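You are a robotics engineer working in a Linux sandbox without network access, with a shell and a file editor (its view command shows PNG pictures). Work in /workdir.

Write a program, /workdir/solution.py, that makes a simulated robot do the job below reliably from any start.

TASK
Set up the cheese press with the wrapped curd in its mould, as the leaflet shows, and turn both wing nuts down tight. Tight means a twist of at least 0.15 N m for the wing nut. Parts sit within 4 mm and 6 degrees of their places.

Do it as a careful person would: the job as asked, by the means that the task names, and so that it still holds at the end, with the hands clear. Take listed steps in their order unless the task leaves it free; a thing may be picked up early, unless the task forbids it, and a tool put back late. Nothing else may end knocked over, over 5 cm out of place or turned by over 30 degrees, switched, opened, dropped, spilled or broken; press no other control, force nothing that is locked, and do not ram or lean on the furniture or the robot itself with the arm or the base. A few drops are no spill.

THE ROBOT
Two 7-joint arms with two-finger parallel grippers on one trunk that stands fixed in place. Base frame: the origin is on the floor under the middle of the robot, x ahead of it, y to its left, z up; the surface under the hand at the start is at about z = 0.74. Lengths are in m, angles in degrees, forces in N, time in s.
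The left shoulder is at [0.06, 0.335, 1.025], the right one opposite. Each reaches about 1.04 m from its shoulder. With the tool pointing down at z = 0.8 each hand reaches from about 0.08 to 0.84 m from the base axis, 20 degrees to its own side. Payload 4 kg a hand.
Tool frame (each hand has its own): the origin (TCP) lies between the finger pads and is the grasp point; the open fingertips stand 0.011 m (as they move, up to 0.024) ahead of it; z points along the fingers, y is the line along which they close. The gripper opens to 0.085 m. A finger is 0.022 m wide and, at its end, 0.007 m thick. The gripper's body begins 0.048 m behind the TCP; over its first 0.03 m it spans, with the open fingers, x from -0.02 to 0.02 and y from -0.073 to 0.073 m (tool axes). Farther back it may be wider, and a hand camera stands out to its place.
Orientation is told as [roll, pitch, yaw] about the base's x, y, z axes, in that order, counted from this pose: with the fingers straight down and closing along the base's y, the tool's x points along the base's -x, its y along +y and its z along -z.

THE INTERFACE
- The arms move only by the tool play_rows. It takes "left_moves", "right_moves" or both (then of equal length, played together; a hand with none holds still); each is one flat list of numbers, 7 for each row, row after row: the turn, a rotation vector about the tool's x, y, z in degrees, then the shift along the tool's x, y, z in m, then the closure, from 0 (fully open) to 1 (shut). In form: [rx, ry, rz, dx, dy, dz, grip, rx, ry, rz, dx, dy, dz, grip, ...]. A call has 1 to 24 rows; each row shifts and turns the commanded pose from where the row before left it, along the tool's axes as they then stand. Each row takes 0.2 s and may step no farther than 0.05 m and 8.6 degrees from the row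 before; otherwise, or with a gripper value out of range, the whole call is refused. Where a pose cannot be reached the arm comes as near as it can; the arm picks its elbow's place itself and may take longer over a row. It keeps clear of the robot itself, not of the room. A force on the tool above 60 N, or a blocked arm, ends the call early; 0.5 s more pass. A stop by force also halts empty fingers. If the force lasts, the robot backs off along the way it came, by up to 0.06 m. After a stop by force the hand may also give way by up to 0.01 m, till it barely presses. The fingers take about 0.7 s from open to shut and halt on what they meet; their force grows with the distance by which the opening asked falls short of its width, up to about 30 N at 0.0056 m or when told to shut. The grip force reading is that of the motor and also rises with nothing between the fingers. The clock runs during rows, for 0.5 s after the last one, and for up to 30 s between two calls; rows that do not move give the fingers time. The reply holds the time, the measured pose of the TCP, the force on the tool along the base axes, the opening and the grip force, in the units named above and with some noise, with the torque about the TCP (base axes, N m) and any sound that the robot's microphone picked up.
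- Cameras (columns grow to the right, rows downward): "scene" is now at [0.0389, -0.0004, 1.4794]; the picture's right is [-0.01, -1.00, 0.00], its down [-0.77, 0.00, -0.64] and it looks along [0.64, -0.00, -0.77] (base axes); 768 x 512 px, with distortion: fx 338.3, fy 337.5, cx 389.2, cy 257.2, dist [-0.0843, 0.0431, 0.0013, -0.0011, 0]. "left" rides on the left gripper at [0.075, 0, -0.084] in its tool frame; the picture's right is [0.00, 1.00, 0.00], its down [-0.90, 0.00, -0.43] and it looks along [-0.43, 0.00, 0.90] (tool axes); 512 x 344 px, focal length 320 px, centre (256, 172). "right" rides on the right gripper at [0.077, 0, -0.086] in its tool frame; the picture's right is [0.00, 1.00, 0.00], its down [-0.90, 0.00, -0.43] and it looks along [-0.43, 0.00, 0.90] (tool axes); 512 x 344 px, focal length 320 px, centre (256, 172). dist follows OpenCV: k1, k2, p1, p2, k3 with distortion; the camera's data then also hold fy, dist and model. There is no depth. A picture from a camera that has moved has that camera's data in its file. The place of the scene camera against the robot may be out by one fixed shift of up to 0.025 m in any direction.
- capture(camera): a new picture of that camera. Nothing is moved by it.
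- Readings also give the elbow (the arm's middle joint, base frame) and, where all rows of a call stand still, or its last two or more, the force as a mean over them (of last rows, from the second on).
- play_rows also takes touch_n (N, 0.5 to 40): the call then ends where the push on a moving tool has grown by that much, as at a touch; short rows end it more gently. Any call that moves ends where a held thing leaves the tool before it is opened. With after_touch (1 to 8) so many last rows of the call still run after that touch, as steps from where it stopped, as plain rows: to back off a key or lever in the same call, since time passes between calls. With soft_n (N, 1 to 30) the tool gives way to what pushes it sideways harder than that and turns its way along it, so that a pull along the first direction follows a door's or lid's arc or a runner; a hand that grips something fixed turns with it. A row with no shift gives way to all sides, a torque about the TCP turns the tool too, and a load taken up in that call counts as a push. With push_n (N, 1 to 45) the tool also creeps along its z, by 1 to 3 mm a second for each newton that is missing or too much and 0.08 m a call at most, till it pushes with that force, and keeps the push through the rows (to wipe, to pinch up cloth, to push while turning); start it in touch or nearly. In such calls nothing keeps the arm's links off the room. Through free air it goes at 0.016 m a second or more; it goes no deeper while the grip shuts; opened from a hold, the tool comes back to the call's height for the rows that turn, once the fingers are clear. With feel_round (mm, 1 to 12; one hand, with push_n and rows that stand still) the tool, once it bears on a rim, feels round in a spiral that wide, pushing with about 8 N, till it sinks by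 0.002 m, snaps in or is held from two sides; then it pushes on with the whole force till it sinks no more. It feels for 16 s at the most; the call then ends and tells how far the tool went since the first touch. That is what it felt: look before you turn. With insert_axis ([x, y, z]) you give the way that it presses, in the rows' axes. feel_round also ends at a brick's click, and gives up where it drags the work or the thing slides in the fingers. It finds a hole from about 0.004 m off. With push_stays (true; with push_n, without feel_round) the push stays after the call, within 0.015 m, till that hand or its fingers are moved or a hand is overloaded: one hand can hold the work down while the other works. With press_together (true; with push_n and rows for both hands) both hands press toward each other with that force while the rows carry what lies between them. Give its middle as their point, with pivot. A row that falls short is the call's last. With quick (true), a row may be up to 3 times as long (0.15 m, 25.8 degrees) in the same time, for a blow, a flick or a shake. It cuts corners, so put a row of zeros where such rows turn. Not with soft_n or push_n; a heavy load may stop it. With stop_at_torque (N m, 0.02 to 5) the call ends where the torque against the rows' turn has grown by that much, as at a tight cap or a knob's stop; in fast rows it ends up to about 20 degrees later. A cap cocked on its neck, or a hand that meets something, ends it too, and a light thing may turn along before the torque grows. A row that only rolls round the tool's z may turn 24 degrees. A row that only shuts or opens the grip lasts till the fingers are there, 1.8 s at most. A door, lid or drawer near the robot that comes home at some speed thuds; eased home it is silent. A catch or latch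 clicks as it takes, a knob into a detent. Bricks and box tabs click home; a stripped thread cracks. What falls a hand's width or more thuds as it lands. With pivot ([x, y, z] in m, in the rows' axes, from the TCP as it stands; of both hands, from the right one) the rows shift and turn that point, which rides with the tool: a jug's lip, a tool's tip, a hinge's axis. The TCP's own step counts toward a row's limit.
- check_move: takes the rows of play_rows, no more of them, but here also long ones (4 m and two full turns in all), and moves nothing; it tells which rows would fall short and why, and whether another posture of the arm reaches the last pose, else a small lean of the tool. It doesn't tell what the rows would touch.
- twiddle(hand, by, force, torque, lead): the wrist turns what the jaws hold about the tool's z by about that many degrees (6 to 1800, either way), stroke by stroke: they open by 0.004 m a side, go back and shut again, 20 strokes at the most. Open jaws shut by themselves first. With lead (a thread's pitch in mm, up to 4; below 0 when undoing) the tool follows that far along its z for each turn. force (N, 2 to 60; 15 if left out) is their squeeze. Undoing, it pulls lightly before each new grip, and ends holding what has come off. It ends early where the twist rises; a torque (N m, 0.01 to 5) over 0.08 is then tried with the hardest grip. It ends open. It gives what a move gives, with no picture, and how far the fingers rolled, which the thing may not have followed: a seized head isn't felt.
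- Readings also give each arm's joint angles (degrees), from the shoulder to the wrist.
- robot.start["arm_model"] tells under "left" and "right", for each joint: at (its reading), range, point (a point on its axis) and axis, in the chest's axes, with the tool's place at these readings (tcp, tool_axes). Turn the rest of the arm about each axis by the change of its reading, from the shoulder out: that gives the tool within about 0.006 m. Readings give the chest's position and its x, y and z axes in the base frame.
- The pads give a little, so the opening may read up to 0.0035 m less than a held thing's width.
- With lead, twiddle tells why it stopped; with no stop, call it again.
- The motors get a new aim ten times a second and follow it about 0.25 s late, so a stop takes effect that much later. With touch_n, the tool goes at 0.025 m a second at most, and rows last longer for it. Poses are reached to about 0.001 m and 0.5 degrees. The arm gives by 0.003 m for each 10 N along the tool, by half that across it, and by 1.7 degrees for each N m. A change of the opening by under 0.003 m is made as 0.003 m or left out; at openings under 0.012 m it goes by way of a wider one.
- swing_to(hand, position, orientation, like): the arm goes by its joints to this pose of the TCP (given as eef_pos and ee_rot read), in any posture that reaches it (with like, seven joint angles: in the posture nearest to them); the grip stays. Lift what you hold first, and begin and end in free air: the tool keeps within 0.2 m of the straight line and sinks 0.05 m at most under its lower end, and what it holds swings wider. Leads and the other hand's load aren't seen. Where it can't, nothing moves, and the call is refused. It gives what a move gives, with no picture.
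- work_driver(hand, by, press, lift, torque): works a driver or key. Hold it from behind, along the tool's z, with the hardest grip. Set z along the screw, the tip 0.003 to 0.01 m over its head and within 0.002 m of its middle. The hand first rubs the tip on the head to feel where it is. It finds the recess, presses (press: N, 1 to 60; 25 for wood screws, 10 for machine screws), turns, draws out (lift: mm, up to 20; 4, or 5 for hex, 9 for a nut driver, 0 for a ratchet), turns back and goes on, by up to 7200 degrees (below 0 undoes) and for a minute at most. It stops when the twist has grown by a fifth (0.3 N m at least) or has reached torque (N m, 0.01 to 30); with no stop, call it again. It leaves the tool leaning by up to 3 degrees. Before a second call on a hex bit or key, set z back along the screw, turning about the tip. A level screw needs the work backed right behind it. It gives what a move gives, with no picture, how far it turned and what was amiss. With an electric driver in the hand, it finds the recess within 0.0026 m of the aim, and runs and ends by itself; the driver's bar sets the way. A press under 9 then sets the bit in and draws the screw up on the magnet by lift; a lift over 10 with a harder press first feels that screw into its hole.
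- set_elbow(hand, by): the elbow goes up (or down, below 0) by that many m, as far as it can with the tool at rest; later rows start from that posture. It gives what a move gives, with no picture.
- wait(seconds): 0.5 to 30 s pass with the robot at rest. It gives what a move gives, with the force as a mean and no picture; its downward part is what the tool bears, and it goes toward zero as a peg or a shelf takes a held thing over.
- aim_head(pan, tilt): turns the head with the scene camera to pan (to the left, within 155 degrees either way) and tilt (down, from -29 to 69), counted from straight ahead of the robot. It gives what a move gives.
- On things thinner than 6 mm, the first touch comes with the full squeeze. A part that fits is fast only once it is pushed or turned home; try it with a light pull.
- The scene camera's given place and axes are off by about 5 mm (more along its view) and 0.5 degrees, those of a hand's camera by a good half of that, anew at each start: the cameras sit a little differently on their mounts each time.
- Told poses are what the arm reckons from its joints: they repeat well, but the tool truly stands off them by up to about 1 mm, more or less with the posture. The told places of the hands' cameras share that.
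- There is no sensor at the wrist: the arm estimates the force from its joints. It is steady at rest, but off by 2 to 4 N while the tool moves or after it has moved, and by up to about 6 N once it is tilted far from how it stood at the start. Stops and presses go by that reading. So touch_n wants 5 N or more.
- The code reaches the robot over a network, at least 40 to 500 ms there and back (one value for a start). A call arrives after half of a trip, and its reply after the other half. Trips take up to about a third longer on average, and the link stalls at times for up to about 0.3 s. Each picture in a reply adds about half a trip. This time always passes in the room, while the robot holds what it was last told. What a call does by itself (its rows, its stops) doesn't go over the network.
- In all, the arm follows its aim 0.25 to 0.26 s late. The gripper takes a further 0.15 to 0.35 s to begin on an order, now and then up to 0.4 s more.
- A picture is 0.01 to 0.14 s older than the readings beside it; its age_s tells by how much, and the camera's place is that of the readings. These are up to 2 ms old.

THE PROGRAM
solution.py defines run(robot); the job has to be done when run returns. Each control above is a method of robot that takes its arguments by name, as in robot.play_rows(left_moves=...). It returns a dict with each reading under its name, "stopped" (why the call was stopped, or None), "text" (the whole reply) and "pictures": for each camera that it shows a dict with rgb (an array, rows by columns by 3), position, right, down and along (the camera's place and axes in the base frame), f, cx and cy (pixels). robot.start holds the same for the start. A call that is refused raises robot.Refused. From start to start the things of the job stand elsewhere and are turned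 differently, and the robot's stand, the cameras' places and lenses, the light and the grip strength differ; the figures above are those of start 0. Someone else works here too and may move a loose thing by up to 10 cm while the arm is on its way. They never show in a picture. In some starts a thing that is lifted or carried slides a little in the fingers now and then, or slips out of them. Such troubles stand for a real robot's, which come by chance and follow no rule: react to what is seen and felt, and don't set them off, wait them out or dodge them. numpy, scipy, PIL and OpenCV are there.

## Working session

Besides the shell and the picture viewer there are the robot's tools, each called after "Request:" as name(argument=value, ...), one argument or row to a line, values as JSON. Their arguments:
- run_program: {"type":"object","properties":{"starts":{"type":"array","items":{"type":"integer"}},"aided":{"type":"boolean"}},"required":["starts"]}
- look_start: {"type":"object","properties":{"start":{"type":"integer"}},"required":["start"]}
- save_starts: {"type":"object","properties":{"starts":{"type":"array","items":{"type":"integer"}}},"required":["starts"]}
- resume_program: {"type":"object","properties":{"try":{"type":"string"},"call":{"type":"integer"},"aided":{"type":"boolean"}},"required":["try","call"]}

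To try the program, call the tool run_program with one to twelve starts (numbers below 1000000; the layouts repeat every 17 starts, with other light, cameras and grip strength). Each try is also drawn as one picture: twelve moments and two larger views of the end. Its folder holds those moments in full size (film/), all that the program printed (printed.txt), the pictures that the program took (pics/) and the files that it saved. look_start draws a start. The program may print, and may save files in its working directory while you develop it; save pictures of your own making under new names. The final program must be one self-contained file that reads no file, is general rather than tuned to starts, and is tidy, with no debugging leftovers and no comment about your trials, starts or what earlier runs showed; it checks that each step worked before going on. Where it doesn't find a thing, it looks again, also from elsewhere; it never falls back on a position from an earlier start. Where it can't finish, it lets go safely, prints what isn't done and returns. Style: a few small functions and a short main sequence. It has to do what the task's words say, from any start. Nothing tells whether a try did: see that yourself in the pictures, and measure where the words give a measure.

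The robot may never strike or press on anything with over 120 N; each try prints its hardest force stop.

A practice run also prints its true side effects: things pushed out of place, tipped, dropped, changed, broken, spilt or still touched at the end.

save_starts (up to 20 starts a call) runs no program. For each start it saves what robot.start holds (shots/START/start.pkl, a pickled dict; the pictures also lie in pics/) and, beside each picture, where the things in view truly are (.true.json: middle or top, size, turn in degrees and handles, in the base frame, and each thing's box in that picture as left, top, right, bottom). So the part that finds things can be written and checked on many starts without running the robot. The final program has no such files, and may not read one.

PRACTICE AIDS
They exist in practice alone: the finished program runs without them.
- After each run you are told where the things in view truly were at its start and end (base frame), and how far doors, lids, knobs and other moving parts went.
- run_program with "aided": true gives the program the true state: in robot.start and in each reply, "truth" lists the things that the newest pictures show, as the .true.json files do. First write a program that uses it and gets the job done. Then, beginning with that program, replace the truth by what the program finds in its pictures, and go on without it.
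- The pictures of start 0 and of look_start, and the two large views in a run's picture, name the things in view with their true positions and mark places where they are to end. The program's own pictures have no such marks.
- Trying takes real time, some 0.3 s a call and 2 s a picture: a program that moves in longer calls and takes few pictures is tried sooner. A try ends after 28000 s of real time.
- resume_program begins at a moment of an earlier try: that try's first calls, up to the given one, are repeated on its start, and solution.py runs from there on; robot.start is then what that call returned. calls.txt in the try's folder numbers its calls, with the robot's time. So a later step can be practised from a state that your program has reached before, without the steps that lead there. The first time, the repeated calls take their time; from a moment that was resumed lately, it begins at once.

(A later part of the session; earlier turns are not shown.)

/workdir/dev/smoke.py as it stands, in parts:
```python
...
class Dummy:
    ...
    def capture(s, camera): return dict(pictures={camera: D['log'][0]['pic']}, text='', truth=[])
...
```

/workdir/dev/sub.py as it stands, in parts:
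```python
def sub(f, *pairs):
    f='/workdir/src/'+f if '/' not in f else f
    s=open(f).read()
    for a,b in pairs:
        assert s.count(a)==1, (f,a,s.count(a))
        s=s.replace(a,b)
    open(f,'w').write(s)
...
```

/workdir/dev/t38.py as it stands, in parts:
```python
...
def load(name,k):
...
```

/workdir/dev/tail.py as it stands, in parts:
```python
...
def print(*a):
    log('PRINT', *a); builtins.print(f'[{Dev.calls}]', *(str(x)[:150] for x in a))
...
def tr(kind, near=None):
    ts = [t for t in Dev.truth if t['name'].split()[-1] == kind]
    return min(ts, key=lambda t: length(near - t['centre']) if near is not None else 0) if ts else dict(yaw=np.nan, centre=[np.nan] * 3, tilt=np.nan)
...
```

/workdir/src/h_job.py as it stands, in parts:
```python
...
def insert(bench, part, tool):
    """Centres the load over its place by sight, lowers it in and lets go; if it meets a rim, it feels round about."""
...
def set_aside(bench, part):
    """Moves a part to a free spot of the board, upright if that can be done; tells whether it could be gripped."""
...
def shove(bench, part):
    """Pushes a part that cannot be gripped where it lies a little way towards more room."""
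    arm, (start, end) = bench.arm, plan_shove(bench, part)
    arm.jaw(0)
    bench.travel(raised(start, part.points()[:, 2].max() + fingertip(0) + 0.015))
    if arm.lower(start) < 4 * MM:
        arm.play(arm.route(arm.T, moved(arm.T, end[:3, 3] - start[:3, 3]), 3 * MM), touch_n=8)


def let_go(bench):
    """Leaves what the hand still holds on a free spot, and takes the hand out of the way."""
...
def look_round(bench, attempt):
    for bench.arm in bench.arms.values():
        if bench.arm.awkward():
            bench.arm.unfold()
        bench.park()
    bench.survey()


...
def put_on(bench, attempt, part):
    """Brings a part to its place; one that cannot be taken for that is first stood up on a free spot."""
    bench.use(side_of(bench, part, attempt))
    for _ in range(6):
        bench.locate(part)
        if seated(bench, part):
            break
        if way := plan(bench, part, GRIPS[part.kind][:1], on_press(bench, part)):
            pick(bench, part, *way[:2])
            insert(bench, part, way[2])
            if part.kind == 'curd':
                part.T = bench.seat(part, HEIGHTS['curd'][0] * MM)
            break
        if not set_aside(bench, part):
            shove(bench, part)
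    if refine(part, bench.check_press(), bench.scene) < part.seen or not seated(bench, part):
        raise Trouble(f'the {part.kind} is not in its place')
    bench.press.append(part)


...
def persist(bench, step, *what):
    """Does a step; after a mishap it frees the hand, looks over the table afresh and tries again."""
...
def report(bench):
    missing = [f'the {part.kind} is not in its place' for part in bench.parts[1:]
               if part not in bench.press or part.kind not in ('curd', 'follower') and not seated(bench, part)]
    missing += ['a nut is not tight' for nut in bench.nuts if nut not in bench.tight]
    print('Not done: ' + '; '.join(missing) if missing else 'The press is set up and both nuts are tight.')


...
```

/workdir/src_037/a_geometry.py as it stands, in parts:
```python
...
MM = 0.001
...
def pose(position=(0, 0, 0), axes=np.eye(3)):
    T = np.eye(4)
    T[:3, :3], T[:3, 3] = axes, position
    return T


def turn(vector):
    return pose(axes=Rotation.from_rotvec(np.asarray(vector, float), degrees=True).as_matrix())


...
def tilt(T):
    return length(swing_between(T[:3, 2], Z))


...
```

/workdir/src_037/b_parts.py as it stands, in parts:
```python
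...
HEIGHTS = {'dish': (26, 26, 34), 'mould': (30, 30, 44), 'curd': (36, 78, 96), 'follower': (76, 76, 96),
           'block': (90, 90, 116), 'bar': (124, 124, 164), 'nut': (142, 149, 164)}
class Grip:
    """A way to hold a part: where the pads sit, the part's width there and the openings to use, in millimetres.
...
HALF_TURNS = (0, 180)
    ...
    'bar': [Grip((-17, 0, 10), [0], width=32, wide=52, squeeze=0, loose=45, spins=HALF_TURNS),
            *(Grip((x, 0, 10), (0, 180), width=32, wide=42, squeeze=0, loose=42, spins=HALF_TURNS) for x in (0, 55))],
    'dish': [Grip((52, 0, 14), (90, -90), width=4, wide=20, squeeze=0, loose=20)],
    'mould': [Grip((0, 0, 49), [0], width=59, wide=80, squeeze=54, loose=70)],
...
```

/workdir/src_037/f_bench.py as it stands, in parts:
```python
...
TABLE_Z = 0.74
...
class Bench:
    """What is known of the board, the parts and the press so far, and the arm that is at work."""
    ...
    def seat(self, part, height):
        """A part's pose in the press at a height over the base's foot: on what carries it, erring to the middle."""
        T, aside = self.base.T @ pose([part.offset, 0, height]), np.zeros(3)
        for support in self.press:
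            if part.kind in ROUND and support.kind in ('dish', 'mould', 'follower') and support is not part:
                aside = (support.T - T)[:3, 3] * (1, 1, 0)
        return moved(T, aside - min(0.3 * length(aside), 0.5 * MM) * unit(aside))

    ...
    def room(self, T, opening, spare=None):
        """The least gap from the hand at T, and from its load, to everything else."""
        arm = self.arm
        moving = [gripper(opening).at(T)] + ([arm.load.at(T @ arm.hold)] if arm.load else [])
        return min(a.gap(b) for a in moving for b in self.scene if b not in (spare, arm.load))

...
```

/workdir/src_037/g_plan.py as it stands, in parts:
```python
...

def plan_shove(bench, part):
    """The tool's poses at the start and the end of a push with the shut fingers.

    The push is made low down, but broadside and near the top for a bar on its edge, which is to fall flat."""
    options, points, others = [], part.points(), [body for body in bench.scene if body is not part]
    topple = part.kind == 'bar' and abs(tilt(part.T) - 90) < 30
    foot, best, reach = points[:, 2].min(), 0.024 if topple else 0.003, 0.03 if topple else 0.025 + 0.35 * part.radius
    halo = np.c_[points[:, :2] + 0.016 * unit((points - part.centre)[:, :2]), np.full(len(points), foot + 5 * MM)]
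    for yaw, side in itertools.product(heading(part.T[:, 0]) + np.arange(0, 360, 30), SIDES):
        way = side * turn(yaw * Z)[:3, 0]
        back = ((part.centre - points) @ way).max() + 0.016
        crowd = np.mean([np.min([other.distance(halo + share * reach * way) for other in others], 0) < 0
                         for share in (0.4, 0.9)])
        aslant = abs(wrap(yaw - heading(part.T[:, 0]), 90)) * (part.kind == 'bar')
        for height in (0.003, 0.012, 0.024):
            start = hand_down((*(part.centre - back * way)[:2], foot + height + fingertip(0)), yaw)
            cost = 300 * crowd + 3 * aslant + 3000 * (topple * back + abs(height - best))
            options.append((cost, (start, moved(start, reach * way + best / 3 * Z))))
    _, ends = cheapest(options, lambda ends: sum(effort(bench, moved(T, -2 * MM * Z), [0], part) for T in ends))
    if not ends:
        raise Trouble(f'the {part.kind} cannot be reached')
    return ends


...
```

View /workdir/pics/m.png

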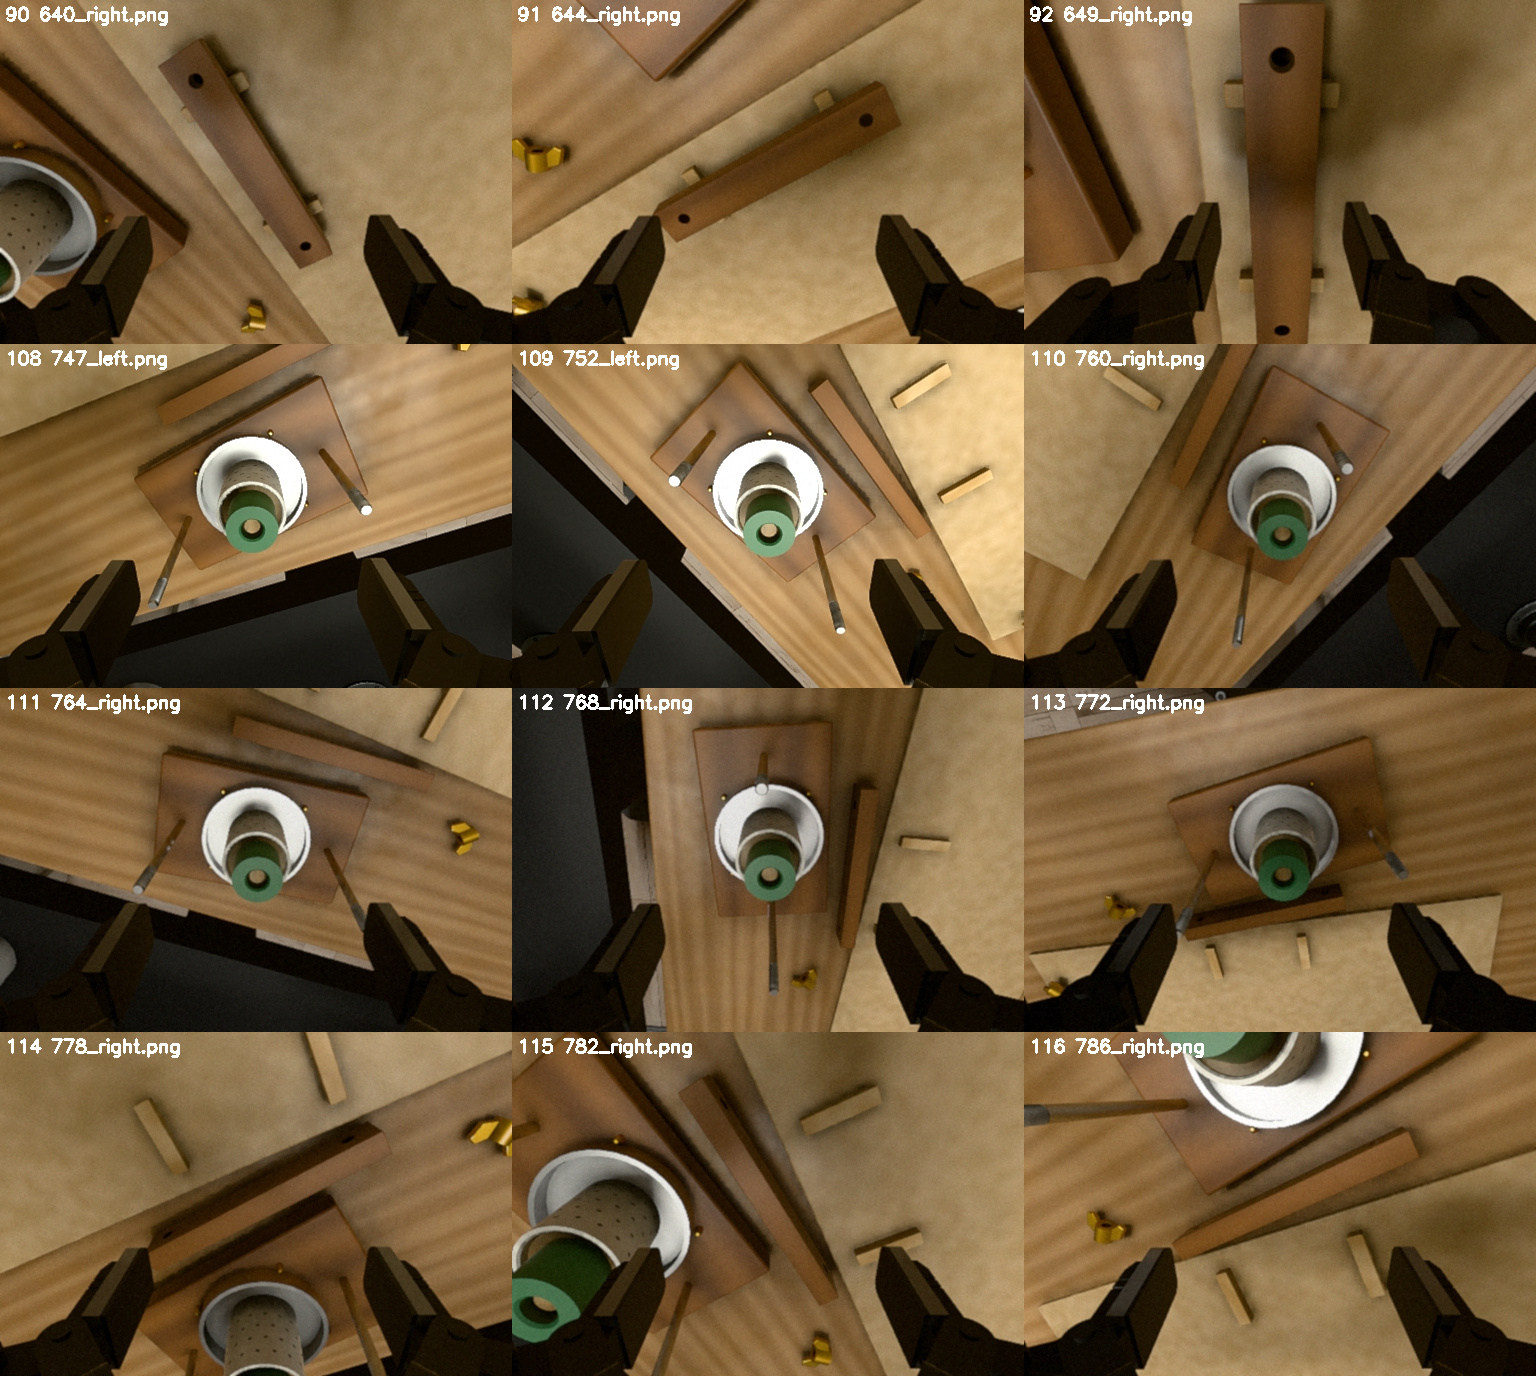

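```bash
cd /workdir && sed -n '608,626p' runs/037_start114/calls.txt | tr '\n' ';'; echo; cat dev/exp2.py; python - <<'E'
import sys; sys.path.insert(0, 'dev')
import sub as S
S.sub('b_parts.py', ('''            *(Grip((x, 0, 10), (0, 180), width=32, wide=42, squeeze=0, loose=42, spins=HALF_TURNS) for x in (0, 55))],
''', '''            *(Grip((x, 0, 10), (0, 180), width=32, wide=42, squeeze=0, loose=42, spins=HALF_TURNS) for x in (0, 55)),
            *(Grip((x, 12, 9), (0, 180), width=18, wide=30, squeeze=0, loose=30, roll=90, spins=HALF_TURNS)
              for x in (0, 50, -50))],
'''))
S.sub('g_plan.py', ('''def plan_shove(bench, part):''', '''def on_edge(part):
    return part.kind == 'bar' and abs(tilt(part.T) - 90) < 30


def plan_shove(bench, part):'''), ('''    topple = part.kind == 'bar' and abs(tilt(part.T) - 90) < 30
''', '''    topple = on_edge(part)
'''))
S.sub('h_job.py', ('''        if not set_aside(bench, part):
            shove(bench, part)
''', '''        if not set_aside(bench, part) or on_edge(part):
            shove(bench, part)
'''), ('''"""Pushes a part that cannot be gripped where it lies a little way towards more room."""''', '''"""Pushes a part a little way towards more room, or tips a bar off its edge."""'''))
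E
cat >> dev/tail.py <<'E'
def from_truth(robot, count):
    """A bench for a resumed try without saved state: the first parts stand in the press."""
    first = pickle.load(open('/workdir/runs/029_start111/dev.pkl', 'rb'))['start']
    robot.start = {**first, **robot.start, 'pictures': {n: robot.capture(camera=n)['pictures'][n] for n in ('left', 'right')}}
    b = Bench(robot); robot.capture(camera='scene'); t = tr('base')
    if np.isnan(t['yaw']):
        for n in ('left', 'right'):
            robot.capture(camera=n)
            if not np.isnan(tr('base')['yaw']): t = tr('base')
    b.base.T = pose([*t['centre'][:2], TABLE_Z]) @ turn(t['yaw'] * Z); b.press = [b.base]
    for p in b.parts[1:count]: p.T = b.seat(p, HEIGHTS[p.kind][0] * MM); b.press.append(p)
    return b
E
cat > dev/exp4.py <<'E'


def experiment(robot):
    b = from_truth(robot, 6)
    look_round(b, 0)
    with contextlib.suppress(*b.mishaps):
        persist(b, put_on, b.parts[6])
    let_go(b)
    report(b)
E
./mk.sh dev/exp4.py; python - <<'E'
import pickle, numpy as np
a, b = (pickle.load(open(f'/workdir/runs/029_start{n}/dev.pkl', 'rb'))['start']['arm_model']['left'] for n in (111, 105))
print(a['at'], b['at'])
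E
```

```text
608 687.5 s wait;609 688.8 s play_rows;610 689.9 s wait;611 690.0 s capture;612 691.8 s check_move;613 693.4 s play_rows;614 693.4 s check_move;615 694.6 s play_rows;616 696.1 s play_rows;617 697.4 s play_rows;618 697.5 s check_move;619 701.2 s play_rows;620 702.8 s play_rows;621 702.9 s check_move;622 704.8 s play_rows;623 705.9 s wait;624 706.0 s capture;625 706.1 s check_move;626 708.2 s play_rows;


# stress test: open the fingers at a random moment of a carry
_travel = Bench.travel
class Drop: left = {}; rng = None; armed = None
def travel(b, T):
    arm = b.arm; load = arm.load
    if load and Drop.left.get(load, 0) > 0 and Drop.rng.random() < (0.9 if load.kind == 'bar' else 0.6):
        Drop.left[load] -= 1; legs = []; go = Arm.go
        Arm.go = lambda a, T, **k: legs.append(T)
        try: _travel(b, T)
        finally: Arm.go = go
        arm.go(legs[0]); poses = arm.route(arm.T, legs[1], 0.03)[:22]
        k = int(Drop.rng.integers(0, max(len(poses) - 2, 1))); poses = poses[:k + 5]
        rows = np.reshape(arm.moves(poses)[arm.name + '_moves'], (-1, 7)); rows[k:, 6] = 1 - (arm.grip.width + 0.006) / OPEN
        arm.note(arm.robot.play_rows(**{arm.name + '_moves': rows.ravel().tolist()})); arm.settle()
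        log('DROP', load.kind, arm.T[:3, 3], k, len(poses), arm.width)
        arm.opening = arm.width; arm.jaw(arm.grip.squeeze)
        if not arm.holds(): raise Trouble('dropped ' + load.kind)
    elif load: Drop.left[load] = Drop.left.get(load, 0) - (load.kind != 'nut')
    _travel(b, T)
Bench.travel = travel
def experiment(robot):
    bench = Bench(robot); Drop.rng = np.random.default_rng(int(abs(robot.start['pictures']['left']['position'][0]) * 1e6))
    Drop.left = {p: 1 + (p.kind == 'bar') for p in bench.parts}
    try:
        persist(bench, look_round)
        persist(bench, place_base)
        for part in bench.parts[1:]: persist(bench, put_on, part)
    except bench.mishaps as e: print('GAVE UP', e)
    let_go(bench); report(bench)
[17.35, 21.58, -21.91, 70.84, 7.77, 89.11, 141.96] [-25.35, 39.71, -71.45, 86.69, 37.87, 80.85, 131.89]
```

```bash
cd /workdir; ls; cat mk.sh; cat dev/exp4.py; diff -r src src_037; wc -l final_037.py solution.py
```

```text
__pycache__
data
dev
final_037.py
mk.sh
pics
runs
shots
solution.py
src
src_026
src_027
src_029
src_037
src_ctx3
src_ctx6
src_ctx7
src_ctx8
start0
#!/bin/bash
# usage: mk.sh [final | experiment.py]
cd /workdir
cat src/[a-z]_*.py > solution.py
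[ "$1" = final ] && exit 0
cat dev/tail.py $1 >> solution.py
python -m py_compile solution.py


def experiment(robot):
    b = from_truth(robot, 6)
    look_round(b, 0)
    with contextlib.suppress(*b.mishaps):
        persist(b, put_on, b.parts[6])
    let_go(b)
    report(b)
diff -r src/b_parts.py src_037/b_parts.py
66,68c66
<             *(Grip((x, 0, 10), (0, 180), width=32, wide=42, squeeze=0, loose=42, spins=HALF_TURNS) for x in (0, 55)),
<             *(Grip((x, 12, 9), (0, 180), width=18, wide=30, squeeze=0, loose=30, roll=90, spins=HALF_TURNS)
<               for x in (0, 50, -50))],
---
>             *(Grip((x, 0, 10), (0, 180), width=32, wide=42, squeeze=0, loose=42, spins=HALF_TURNS) for x in (0, 55))],
diff -r src/g_plan.py src_037/g_plan.py
38,41d37
< def on_edge(part):
<     return part.kind == 'bar' and abs(tilt(part.T) - 90) < 30
< 
< 
47c43
<     topple = on_edge(part)
---
>     topple = part.kind == 'bar' and abs(tilt(part.T) - 90) < 30
diff -r src/h_job.py src_037/h_job.py
79c79
<     """Pushes a part a little way towards more room, or tips a bar off its edge."""
---
>     """Pushes a part that cannot be gripped where it lies a little way towards more room."""
240c240
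<         if not set_aside(bench, part) or on_edge(part):
---
>         if not set_aside(bench, part):
  1429 final_037.py
  1553 solution.py
  2982 total
```

Request:
resume_program(
  try="037_start114",
  call=617,
  aided=true,
)

```text
start 114: the program ran to its end; ended at 1154 s after 350 calls; force stops 0; side effects: none; picture: runs/038_start114/film.png
truly, at the start (base frame, m): cheese press base middle [0.683, 0.055, 0.831], turned 98.0 degrees; drip dish middle [0.662, 0.278, 0.758], turned -99.0 degrees; cheese mould middle [0.694, -0.183, 0.782], turned -96.0 degrees; wrapped curd middle [0.636, -0.35, 0.766], turned -82.0 degrees; wooden follower middle [0.472, 0.235, 0.766], turned -53.0 degrees; push block middle [0.533, 0.114, 0.766], turned 32.0 degrees; pressing bar middle [0.525, -0.025, 0.768], turned -91.0 degrees; wing nut middle [0.424, -0.182, 0.749], turned -135.0 degrees; wing nut middle [0.531, -0.318, 0.758], turned -56.0 degrees; cheese press parts board middle [0.61, -0.026, 0.749], turned -91.0 degrees
truly, at the end (base frame, m): cheese press base middle [0.352, 0.038, 0.822], turned -82.0 degrees; drip dish middle [0.353, 0.038, 0.775], turned 149.0 degrees; cheese mould middle [0.354, 0.038, 0.803], turned -44.0 degrees; wooden follower middle [0.353, 0.037, 0.836], turned -148.0 degrees; push block middle [0.354, 0.037, 0.847], turned -5.0 degrees; pressing bar middle [0.351, 0.039, 0.873], turned 98.0 degrees; wing nut middle [0.424, -0.182, 0.749], turned -135.0 degrees; wing nut middle [0.531, -0.318, 0.758], turned -56.0 degrees; teal t-shirt middle [0.609, -0.589, 0.775], its own corners (two of the hem, then the upper outer ends) [[0.633, -0.649, 0.741], [0.586, -0.598, 0.741], [0.62, -0.483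, 0.741], [0.648, -0.564, 0.741]], the middle of its top edge [0.63, -0.573, 0.817], 17% lying open
[121] Mishap: stopped in row 2 (right hand): the held thing left the tool; the commanded pose is now the measured one
[350] Not done: the nut is not in its place; the nut is not in its place; a nut is not tight; a nut is not tight
```

```bash
cd /workdir; cat runs/038_start114/log.txt | cut -c1-220 | head -120
```

```text
[34 723s p6]   fit 0.80 n0 v6  lens left [ 2.5  2.8 -3. ] [-0.1   0.04  0.13]
[63 747s p12]   fit 0.74 n0 v6  lens right [-0.7  3.8 -5.6] [-0.27 -0.21  0.16]
[67 752s p12] search 0.51 n0 18s board [ 0.6093 -0.0237  0.7374] tilt 0.0 yaw 88.9 ERR [-0.7  2.3 -2.1] foot -2.6 true tilt 0 yaw -91.0
[67 752s p12]   fit 0.73 n1 v12 board [ 0.6097 -0.0235  0.7375] tilt 0.0 yaw 89.1 ERR [-0.3  2.5 -2. ] foot -2.5 true tilt 0 yaw -91.0 lens right [-0.8  4.4 -5.8] [ 0.03 -0.23  0.05] lens left [ 2.8  2.7 -3. ] [-0.21 -0.
[67 752s p12] search 0.69 n12 22s bar [ 0.4645 -0.0025  0.7577] tilt 89.9 yaw -85.4 ERR [0.5 1.7 1.7] foot 1.6 true tilt 90 yaw -86.0
[67 752s p12] search 0.60 n13 4s nut [ 0.4325 -0.1875  0.7491] tilt 86.0 yaw -133.9 ERR [0.5 2.3 0.9] foot 0.2 true tilt 90 yaw -135.0
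[67 752s p12] search 0.58 n14 4s nut [ 0.5411 -0.3096  0.7567] tilt 83.0 yaw -54.8 ERR [1.1 1.9 0.1] foot 4.8 true tilt 90 yaw -56.0
[84 800s p16]   fit 0.55 n6 v4 base [0.3522 0.038  0.7397] tilt 0.0 yaw -83.0 ERR [ 0.2 -0.  -0.1] foot -0.3 true tilt 0 yaw -82.0
[84 800s p16]   fit 0.65 n1 v4 base [0.3514 0.0378 0.7405] tilt 0.0 yaw -82.4 ERR [-0.6 -0.2  0.7] foot 0.5 true tilt 0 yaw -82.0 lens right [-1.   4.  -5.7] [-0.14 -0.04  0.14]
[84 800s p16]   press 0.65 rel [-0.2  0.9 27. ] dish [0.3523 0.0381 0.7675] tilt 0.5 yaw -82.4 ERR [-0.6  0.1  1.5] foot 1.1 true tilt 0 yaw 149.0
[84 800s p16]   press 0.71 rel [-0.3  1.6 30.3] mould [0.353  0.0383 0.7708] tilt 0.1 yaw -82.4 ERR [-1.   0.3  0.8] foot 0.7 true tilt 0 yaw -44.0
[84 800s p16]   press 0.00 rel [-0.  0. 36.] curd [0.3514 0.0378 0.7765] tilt 0.0 yaw -82.4
[84 800s p16]   press 0.65 rel [ 0.2  1.8 76.6] follower [0.3533 0.0379 0.8172] tilt 0.7 yaw -82.4 ERR [0.1 0.7 1.3] foot 0.9 true tilt 0 yaw -148.0
[84 800s p16]   press 0.80 rel [ 0.4  1.7 90.5] block [0.3532 0.0376 0.831 ] tilt 0.2 yaw -82.4 ERR [-0.9  0.6  1. ] foot 0.9 true tilt 0 yaw -5.0
[84 800s p16] ===== put_on bar real 626 cpu 54
[98 819s p19] search 0.58 n14 52s bar [ 0.4635 -0.0036  0.7571] tilt 90.1 yaw -85.8 ERR [-0.4  0.7  1.1] foot 1.2 true tilt 90 yaw -86.0
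[98 819s p19] search 0.57 n11 49s bar [ 0.4635 -0.0036  0.7571] tilt 90.1 yaw -85.8 ERR [-0.4  0.7  1.1] foot 1.2 true tilt 90 yaw -86.0
[98 819s p19] plan bar 0s right
[98 819s p19] plan bar 9s right grip 3 | [ 0.4545 -0.0043  0.7855] lean 0 q [ 16.  52. -40.  91.  40.  52.  23.] | [ 0.6099 -0.0262  0.7932] lean 0 q [ 13.  63. -40.  61.  38.  68. 100.]
[99 851s p19] jaw 0.0300 width 0.0296 gf 0.2
[103 854s p20]   fit 0.77 n1 v1 bar [ 0.464  -0.0036  0.7571] tilt 90.1 yaw -85.8 ERR [-0.   0.7  1.1] foot 1.2 true tilt 90 yaw -86.0
[107 859s p20] lower ends -0.2 above; z 0.7853 F [-0.5 -0.5  2.2] q [ 14.  54. -45.  91.  45.  54.  19.]
[107 859s p20] jaw 0.0300 width 0.0296 gf 0.1
[108 860s p20] jaw 0.0000 width 0.0181 gf 30.8
[112 864s p21]   hold 0.71 bar [ 0.4631 -0.0036  0.771 ] tilt 90.6 yaw -86.0 ERR [-0.9  0.8 -0.1] foot 0.6 true tilt 91 yaw -86.0 [-0.7  9.1 29. ] [   0.4  126.7 -127.6] w 0.0181 gf 31.1
[117 872s p21]     play_rows stopped in row 10 (right hand): touch
[118 873s p21]     play_rows stopped in row 3 (right hand): touch
[118 873s p21] lower ends 7.7 above; z 0.7942 F [-1.8  2.3  1.6] q [ -2.  67. -51.  59.  49.  73.  78.]
[119 874s p21] jaw 0.0300 width 0.0300 gf 0.0
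[119 874s p21] put_down [ 0.6677 -0.1463  0.7941] lean 0
[119 874s p21] SHOVE [ 0.6464 -0.1594  0.7969] [ 0.6724 -0.1444  0.8049]
[120 875s p21] jaw 0.0000 width 0.0181 gf 30.4
[121 877s p21]     play_rows stopped in row 2 (right hand): the held thing left the tool
[121 877s p21] PRINT Mishap: stopped in row 2 (right hand): the held thing left the tool; the commanded pose is now the measured one
[122 878s p21] jaw 0.0300 width 0.0300 gf 0.1
[149 901s p27]   fit 0.73 n0 v6  lens right [-0.8  3.9 -5.5] [-0.2  -0.18  0.16]
[177 923s p33]   fit 0.81 n0 v6  lens left [ 2.7  2.8 -3. ] [-0.12  0.    0.15]
[181 929s p33] search 0.69 n0 1s board [ 0.6097 -0.026   0.739 ] tilt 0.0 yaw -91.0 ERR [-0.3  0.  -0.5] foot -1.0 true tilt 0 yaw -91.0
[181 929s p33]   fit 0.79 n1 v12 board [ 0.6096 -0.0255  0.7379] tilt 0.0 yaw -90.9 ERR [-0.4  0.5 -1.6] foot -2.1 true tilt 0 yaw -91.0 lens right [-1.3  4.3 -5.6] [-0.    0.02  0.02] lens left [ 3.1  2.7 -2.9] [-0.22 -
[181 929s p33] search 0.78 n12 0s bar [ 0.6753 -0.1427  0.7662] tilt 90.1 yaw -59.7 ERR [-0.5  0.8  1.2] foot 0.7 true tilt 90 yaw -60.0
[181 929s p33] search 0.54 n13 0s nut [ 0.4321 -0.1887  0.7484] tilt 85.5 yaw -133.6 ERR [0.  1.  0.3] foot -0.5 true tilt 90 yaw -135.0
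[181 929s p33] search 0.56 n14 0s nut [ 0.5407 -0.3109  0.7569] tilt 81.0 yaw -56.0 ERR [0.7 0.7 0.6] foot 5.0 true tilt 90 yaw -56.0
[205 955s p37]   fit 0.58 n6 v4 base [0.3537 0.037  0.7414] tilt 0.0 yaw -82.8 ERR [ 1.7 -1.   1.6] foot 1.4 true tilt 0 yaw -82.0
[205 955s p37]   fit 0.75 n1 v4 base [0.3535 0.0369 0.7411] tilt 0.0 yaw -82.2 ERR [ 1.5 -1.1  1.3] foot 1.1 true tilt 0 yaw -82.0 lens left [ 2.7  2.8 -3.1] [-0.13  0.1   0.21]
[205 955s p37]   press 0.72 rel [-0.1  0.9 27. ] dish [0.3544 0.0371 0.7681] tilt 0.2 yaw -82.2 ERR [ 1.4 -0.9  2.1] foot 1.9 true tilt 0 yaw 149.0
[205 955s p37]   press 0.75 rel [-0.4  1.5 30.2] mould [0.3549 0.0375 0.7712] tilt 0.2 yaw -82.2 ERR [ 0.9 -0.6  1.2] foot 1.1 true tilt 0 yaw -44.0
[205 955s p37]   press 0.00 rel [-0.  0. 36.] curd [0.3535 0.0369 0.7771] tilt 0.0 yaw -82.2
[205 955s p37]   press 0.65 rel [ 0.1  1.6 76. ] follower [0.3551 0.037  0.817 ] tilt 1.2 yaw -82.2 ERR [ 1.8 -0.2  1.2] foot 0.6 true tilt 0 yaw -148.0
[205 955s p37]   press 0.87 rel [ 0.3  1.4 89.8] block [0.3549 0.0368 0.8309] tilt 0.7 yaw -82.2 ERR [ 0.8 -0.3  0.9] foot 0.7 true tilt 0 yaw -5.0
[224 979s p41]   fit 0.68 n6 v4 base [0.3517 0.0381 0.74  ] tilt 0.0 yaw -82.3 ERR [-0.3  0.1  0.2] foot 0.0 true tilt 0 yaw -82.0
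[224 979s p41]   fit 0.67 n1 v4 base [0.3515 0.038  0.7405] tilt 0.0 yaw -82.3 ERR [-0.5 -0.   0.7] foot 0.5 true tilt 0 yaw -82.0 lens right [-1.1  4.  -5.6] [-0.12 -0.02  0.09]
[224 979s p41]   press 0.66 rel [-0.1  0.9 27. ] dish [0.3524 0.0383 0.7675] tilt 0.4 yaw -82.3 ERR [-0.5  0.3  1.5] foot 1.1 true tilt 0 yaw 149.0
[224 979s p41]   press 0.70 rel [-0.3  1.5 30.2] mould [0.3529 0.0385 0.7707] tilt 0.2 yaw -82.3 ERR [-1.   0.5  0.7] foot 0.6 true tilt 0 yaw -44.0
[224 979s p41]   press 0.10 rel [-0. -0. 36.] curd [0.3515 0.038  0.7765] tilt 0.0 yaw -82.3
[224 979s p41]   press 0.65 rel [ 0.   2.2 76.4] follower [0.3537 0.0383 0.8169] tilt 1.5 yaw -82.3 ERR [0.3 1.  1. ] foot 0.3 true tilt 0 yaw -148.0
[224 979s p41]   press 0.81 rel [ 0.4  1.8 90. ] block [0.3533 0.0379 0.8305] tilt 0.5 yaw -82.3 ERR [-0.8  0.7  0.5] foot 0.4 true tilt 0 yaw -5.0
[238 999s p44] search 0.79 n14 0s bar [ 0.6748 -0.1428  0.7654] tilt 90.0 yaw -59.7 ERR [-1.   0.7  0.4] foot 0.2 true tilt 90 yaw -60.0
[238 999s p44] plan bar 0s right
[238 999s p44] plan bar 9s right grip 3 | [ 0.667  -0.1474  0.7938] lean 0 q [  1.  64. -40.  59.  38.  69.  83.] | [ 0.6088 -0.0244  0.7932] lean 0 q [ 13.  63. -40.  61.  38.  68. -80.]
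[239 1010s p44] jaw 0.0300 width 0.0296 gf 0.0
[244 1017s p45]   fit 0.86 n1 v1 bar [ 0.6749 -0.1426  0.7654] tilt 90.0 yaw -59.7 ERR [-0.9  0.8  0.4] foot 0.2 true tilt 90 yaw -60.0
[245 1020s p45] lower ends 0.1 above; z 0.7939 F [ 0.  -0.6  0.8] q [ -2.  66. -48.  59.  46.  71.  79.]
[245 1020s p45] jaw 0.0300 width 0.0296 gf 0.1
[246 1021s p45] jaw 0.0000 width 0.0181 gf 31.2
[250 1024s p46]   hold 0.84 bar [ 0.6745 -0.1435  0.7788] tilt 90.1 yaw -59.7 ERR [-0.3  0.9 -0.2] foot -0.7 true tilt 90 yaw -60.0 [-0.8  8.8 29.7] [   0.2 -127.2  126.9] w 0.0181 gf 30.4
[258 1037s p46]     play_rows stopped in row 10 (right hand): touch
[259 1038s p46]     play_rows stopped in row 3 (right hand): touch
[259 1038s p46] lower ends 7.1 above; z 0.7940 F [-0.3  1.6  1.3] q [ 11.  59. -15.  59.  14.  63. -85.]
[260 1039s p46] jaw 0.0300 width 0.0300 gf 0.0
[260 1039s p46] put_down [ 0.6663 -0.146   0.7943] lean 0
[260 1039s p46] SHOVE [ 0.645  -0.1576  0.7965] [ 0.671  -0.1426  0.8045]
[261 1040s p46] jaw 0.0000 width 0.0181 gf 30.6
[266 1047s p46] lower ends 0.7 above; z 0.7972 F [-1.6  1.9  0.5] q [  1.  59. -34.  67.  32.  63.  -6.]
[271 1057s p46]     play_rows heard: thud
[282 1067s p49] search 0.85 n14 3s bar [ 0.632  -0.1618  0.7491] tilt 0.0 yaw 158.5 ERR [-1.   0.2  0.1] foot 0.1 true tilt 180 yaw -21.0
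[295 1086s p52] search 0.84 n14 0s bar [ 0.6321 -0.1619  0.7492] tilt 0.0 yaw 158.6 ERR [-0.9  0.1  0.2] foot 0.2 true tilt 180 yaw -21.0
[295 1086s p52] plan bar 0s right grip 0 | [ 0.6479 -0.1681  0.7747] lean 0 q [ -2.  63. -40.  67.  40.  63. -61.] | [0.3492 0.0548 0.89  ] lean 0 q [ 29.  39. -40.  92.  28.  60.  21.]
[296 1088s p52] jaw 0.0520 width 0.0522 gf 0.0
[300 1090s p53]   fit 0.85 n1 v1 bar [ 0.6324 -0.1616  0.7492] tilt 0.0 yaw 158.6 ERR [-0.6  0.4  0.2] foot 0.2 true tilt 180 yaw -21.0
[302 1094s p53] lower ends -0.5 above; z 0.7742 F [-0.4  1.9  0. ] q [  4.  59. -25.  67.  25.  59. -52.]
[303 1096s p53] jaw 0.0450 width 0.0451 gf 0.0
[304 1097s p53] jaw 0.0000 width 0.0318 gf 30.8
[308 1101s p54]   hold 0.83 bar [ 0.6324 -0.161   0.7644] tilt 0.2 yaw 158.6 ERR [-0.6  1.1  0.4] foot 0.2 true tilt 180 yaw -21.0 [-17.1  -0.   25.1] [   0.3 -179.8    0.7] w 0.0318 gf 30.9
[315 1110s p55]   hold 0.59 bar [0.3515 0.0374 0.9192] tilt 0.3 yaw -82.3 ERR [-0.6 -0.5  1.2] foot 0.7 true tilt 180 yaw 98.0 [-17.7  -0.   25. ] [ -0.2 179.5  -0.8] w 0.0318 gf 30.2
[315 1110s p55]   fit 0.64 n6 v1 base [0.3516 0.038  0.7405] tilt 0.0 yaw -82.3 ERR [-0.4 -0.   0.7] foot 0.5 true tilt 0 yaw -82.0
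[320 1114s p56]   hold 0.59 bar [0.3517 0.0374 0.9103] tilt 0.6 yaw -82.7 ERR [-0.4 -0.5  1.3] foot 0.3 true tilt 180 yaw 97.0 [-17.8  -0.1  25. ] [ -0.2 179.3  -0.9] w 0.0318 gf 30.8
[320 1114s p56]   fit 0.67 n6 v1 base [0.3517 0.038  0.7405] tilt 0.0 yaw -82.3 ERR [-0.3 -0.   0.7] foot 0.5 true tilt 0 yaw -82.0
[324 1121s p56] lower ends 2.3 above; z 0.8900 F [-1.5  1.4  4.3] q [ 20.  45. -56.  91.  40.  65.  12.]
[325 1122s p56] jaw 0.0450 width 0.0451 gf 0.2
[346 1144s p60]   fit 0.63 n6 v4 base [0.3515 0.0377 0.7406] tilt 0.0 yaw -82.4 ERR [-0.5 -0.3  0.8] foot 0.6 true tilt 0 yaw -82.0
[346 1144s p60]   fit 0.64 n1 v4 base [0.3514 0.0377 0.7407] tilt 0.0 yaw -82.4 ERR [-0.6 -0.3  0.9] foot 0.7 true tilt 0 yaw -82.0 lens right [-1.   3.9 -5.7] [-0.15 -0.02  0.1 ]
[346 1144s p60]   press 0.66 rel [-0.1  1.  27. ] dish [0.3525 0.0379 0.7677] tilt 0.5 yaw -82.4 ERR [-0.5 -0.   1.7] foot 1.3 true tilt 0 yaw 149.0
[346 1144s p60]   press 0.64 rel [ 0.1  1.7 30.1] mould [0.3531 0.0378 0.7708] tilt 0.3 yaw -82.4 ERR [-0.8 -0.1  0.8] foot 0.7 true tilt 0 yaw -44.0
[346 1144s p60]   press 0.06 rel [-0.  0. 36.] curd [0.3514 0.0377 0.7767] tilt 0.0 yaw -82.4
[346 1144s p60]   press 0.45 rel [ 0.   2.2 76.4] follower [0.3536 0.038  0.8171] tilt 1.5 yaw -82.4 ERR [0.2 0.7 1.3] foot 0.5 true tilt 0 yaw -148.0
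[346 1144s p60]   press 0.69 rel [ 0.6  1.8 90.9] block [0.3533 0.0373 0.8316] tilt 0.2 yaw -82.4 ERR [-0.6  0.3  1.6] foot 1.5 true tilt 0 yaw -5.0
[346 1144s p60] seated True [ -0.9  -0.4 124.3] bar [0.3509 0.0385 0.8649] tilt 0.0 yaw -82.2 ERR [-0.1 -0.5  0.9] foot 0.9 true tilt 180 yaw 98.0
[350 1154s p60] seated True [-0.1  1.  27. ] dish [0.3525 0.0379 0.7677] tilt 0.5 yaw -82.4 ERR [-0.5 -0.   1.7] foot 1.3 true tilt 0 yaw 149.0
[350 1154s p60] seated True [ 0.1  1.7 30.1] mould [0.3531 0.0378 0.7708] tilt 0.3 yaw -82.4 ERR [-0.8 -0.1  0.8] foot 0.7 true tilt 0 yaw -44.0
[350 1154s p60] seated True [ 0.6  1.8 90.9] block [0.3533 0.0373 0.8316] tilt 0.2 yaw -82.4 ERR [-0.6  0.3  1.6] foot 1.5 true tilt 0 yaw -5.0
[350 1154s p60] seated True [ -0.9  -0.4 124.3] bar [0.3509 0.0385 0.8649] tilt 0.0 yaw -82.2 ERR [-0.1 -0.5  0.9] foot 0.9 true tilt 180 yaw 98.0
[350 1154s p60] PRINT Not done: the nut is not in its place; the nut is not in its place; a nut is not tight; a nut is not tight
[350 1154s p60] FINAL dish [-0.1  1.  27. ] mould [ 0.1  1.7 30.1] curd [-0.  0. 36.] follower [ 0.   2.2 76.4] block [ 0.6  1.8 90.9] bar [ -0.9  -0.4 124.3]
[350 1154s p60] END elbow 0.3651 real 1033 cpu 198
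```

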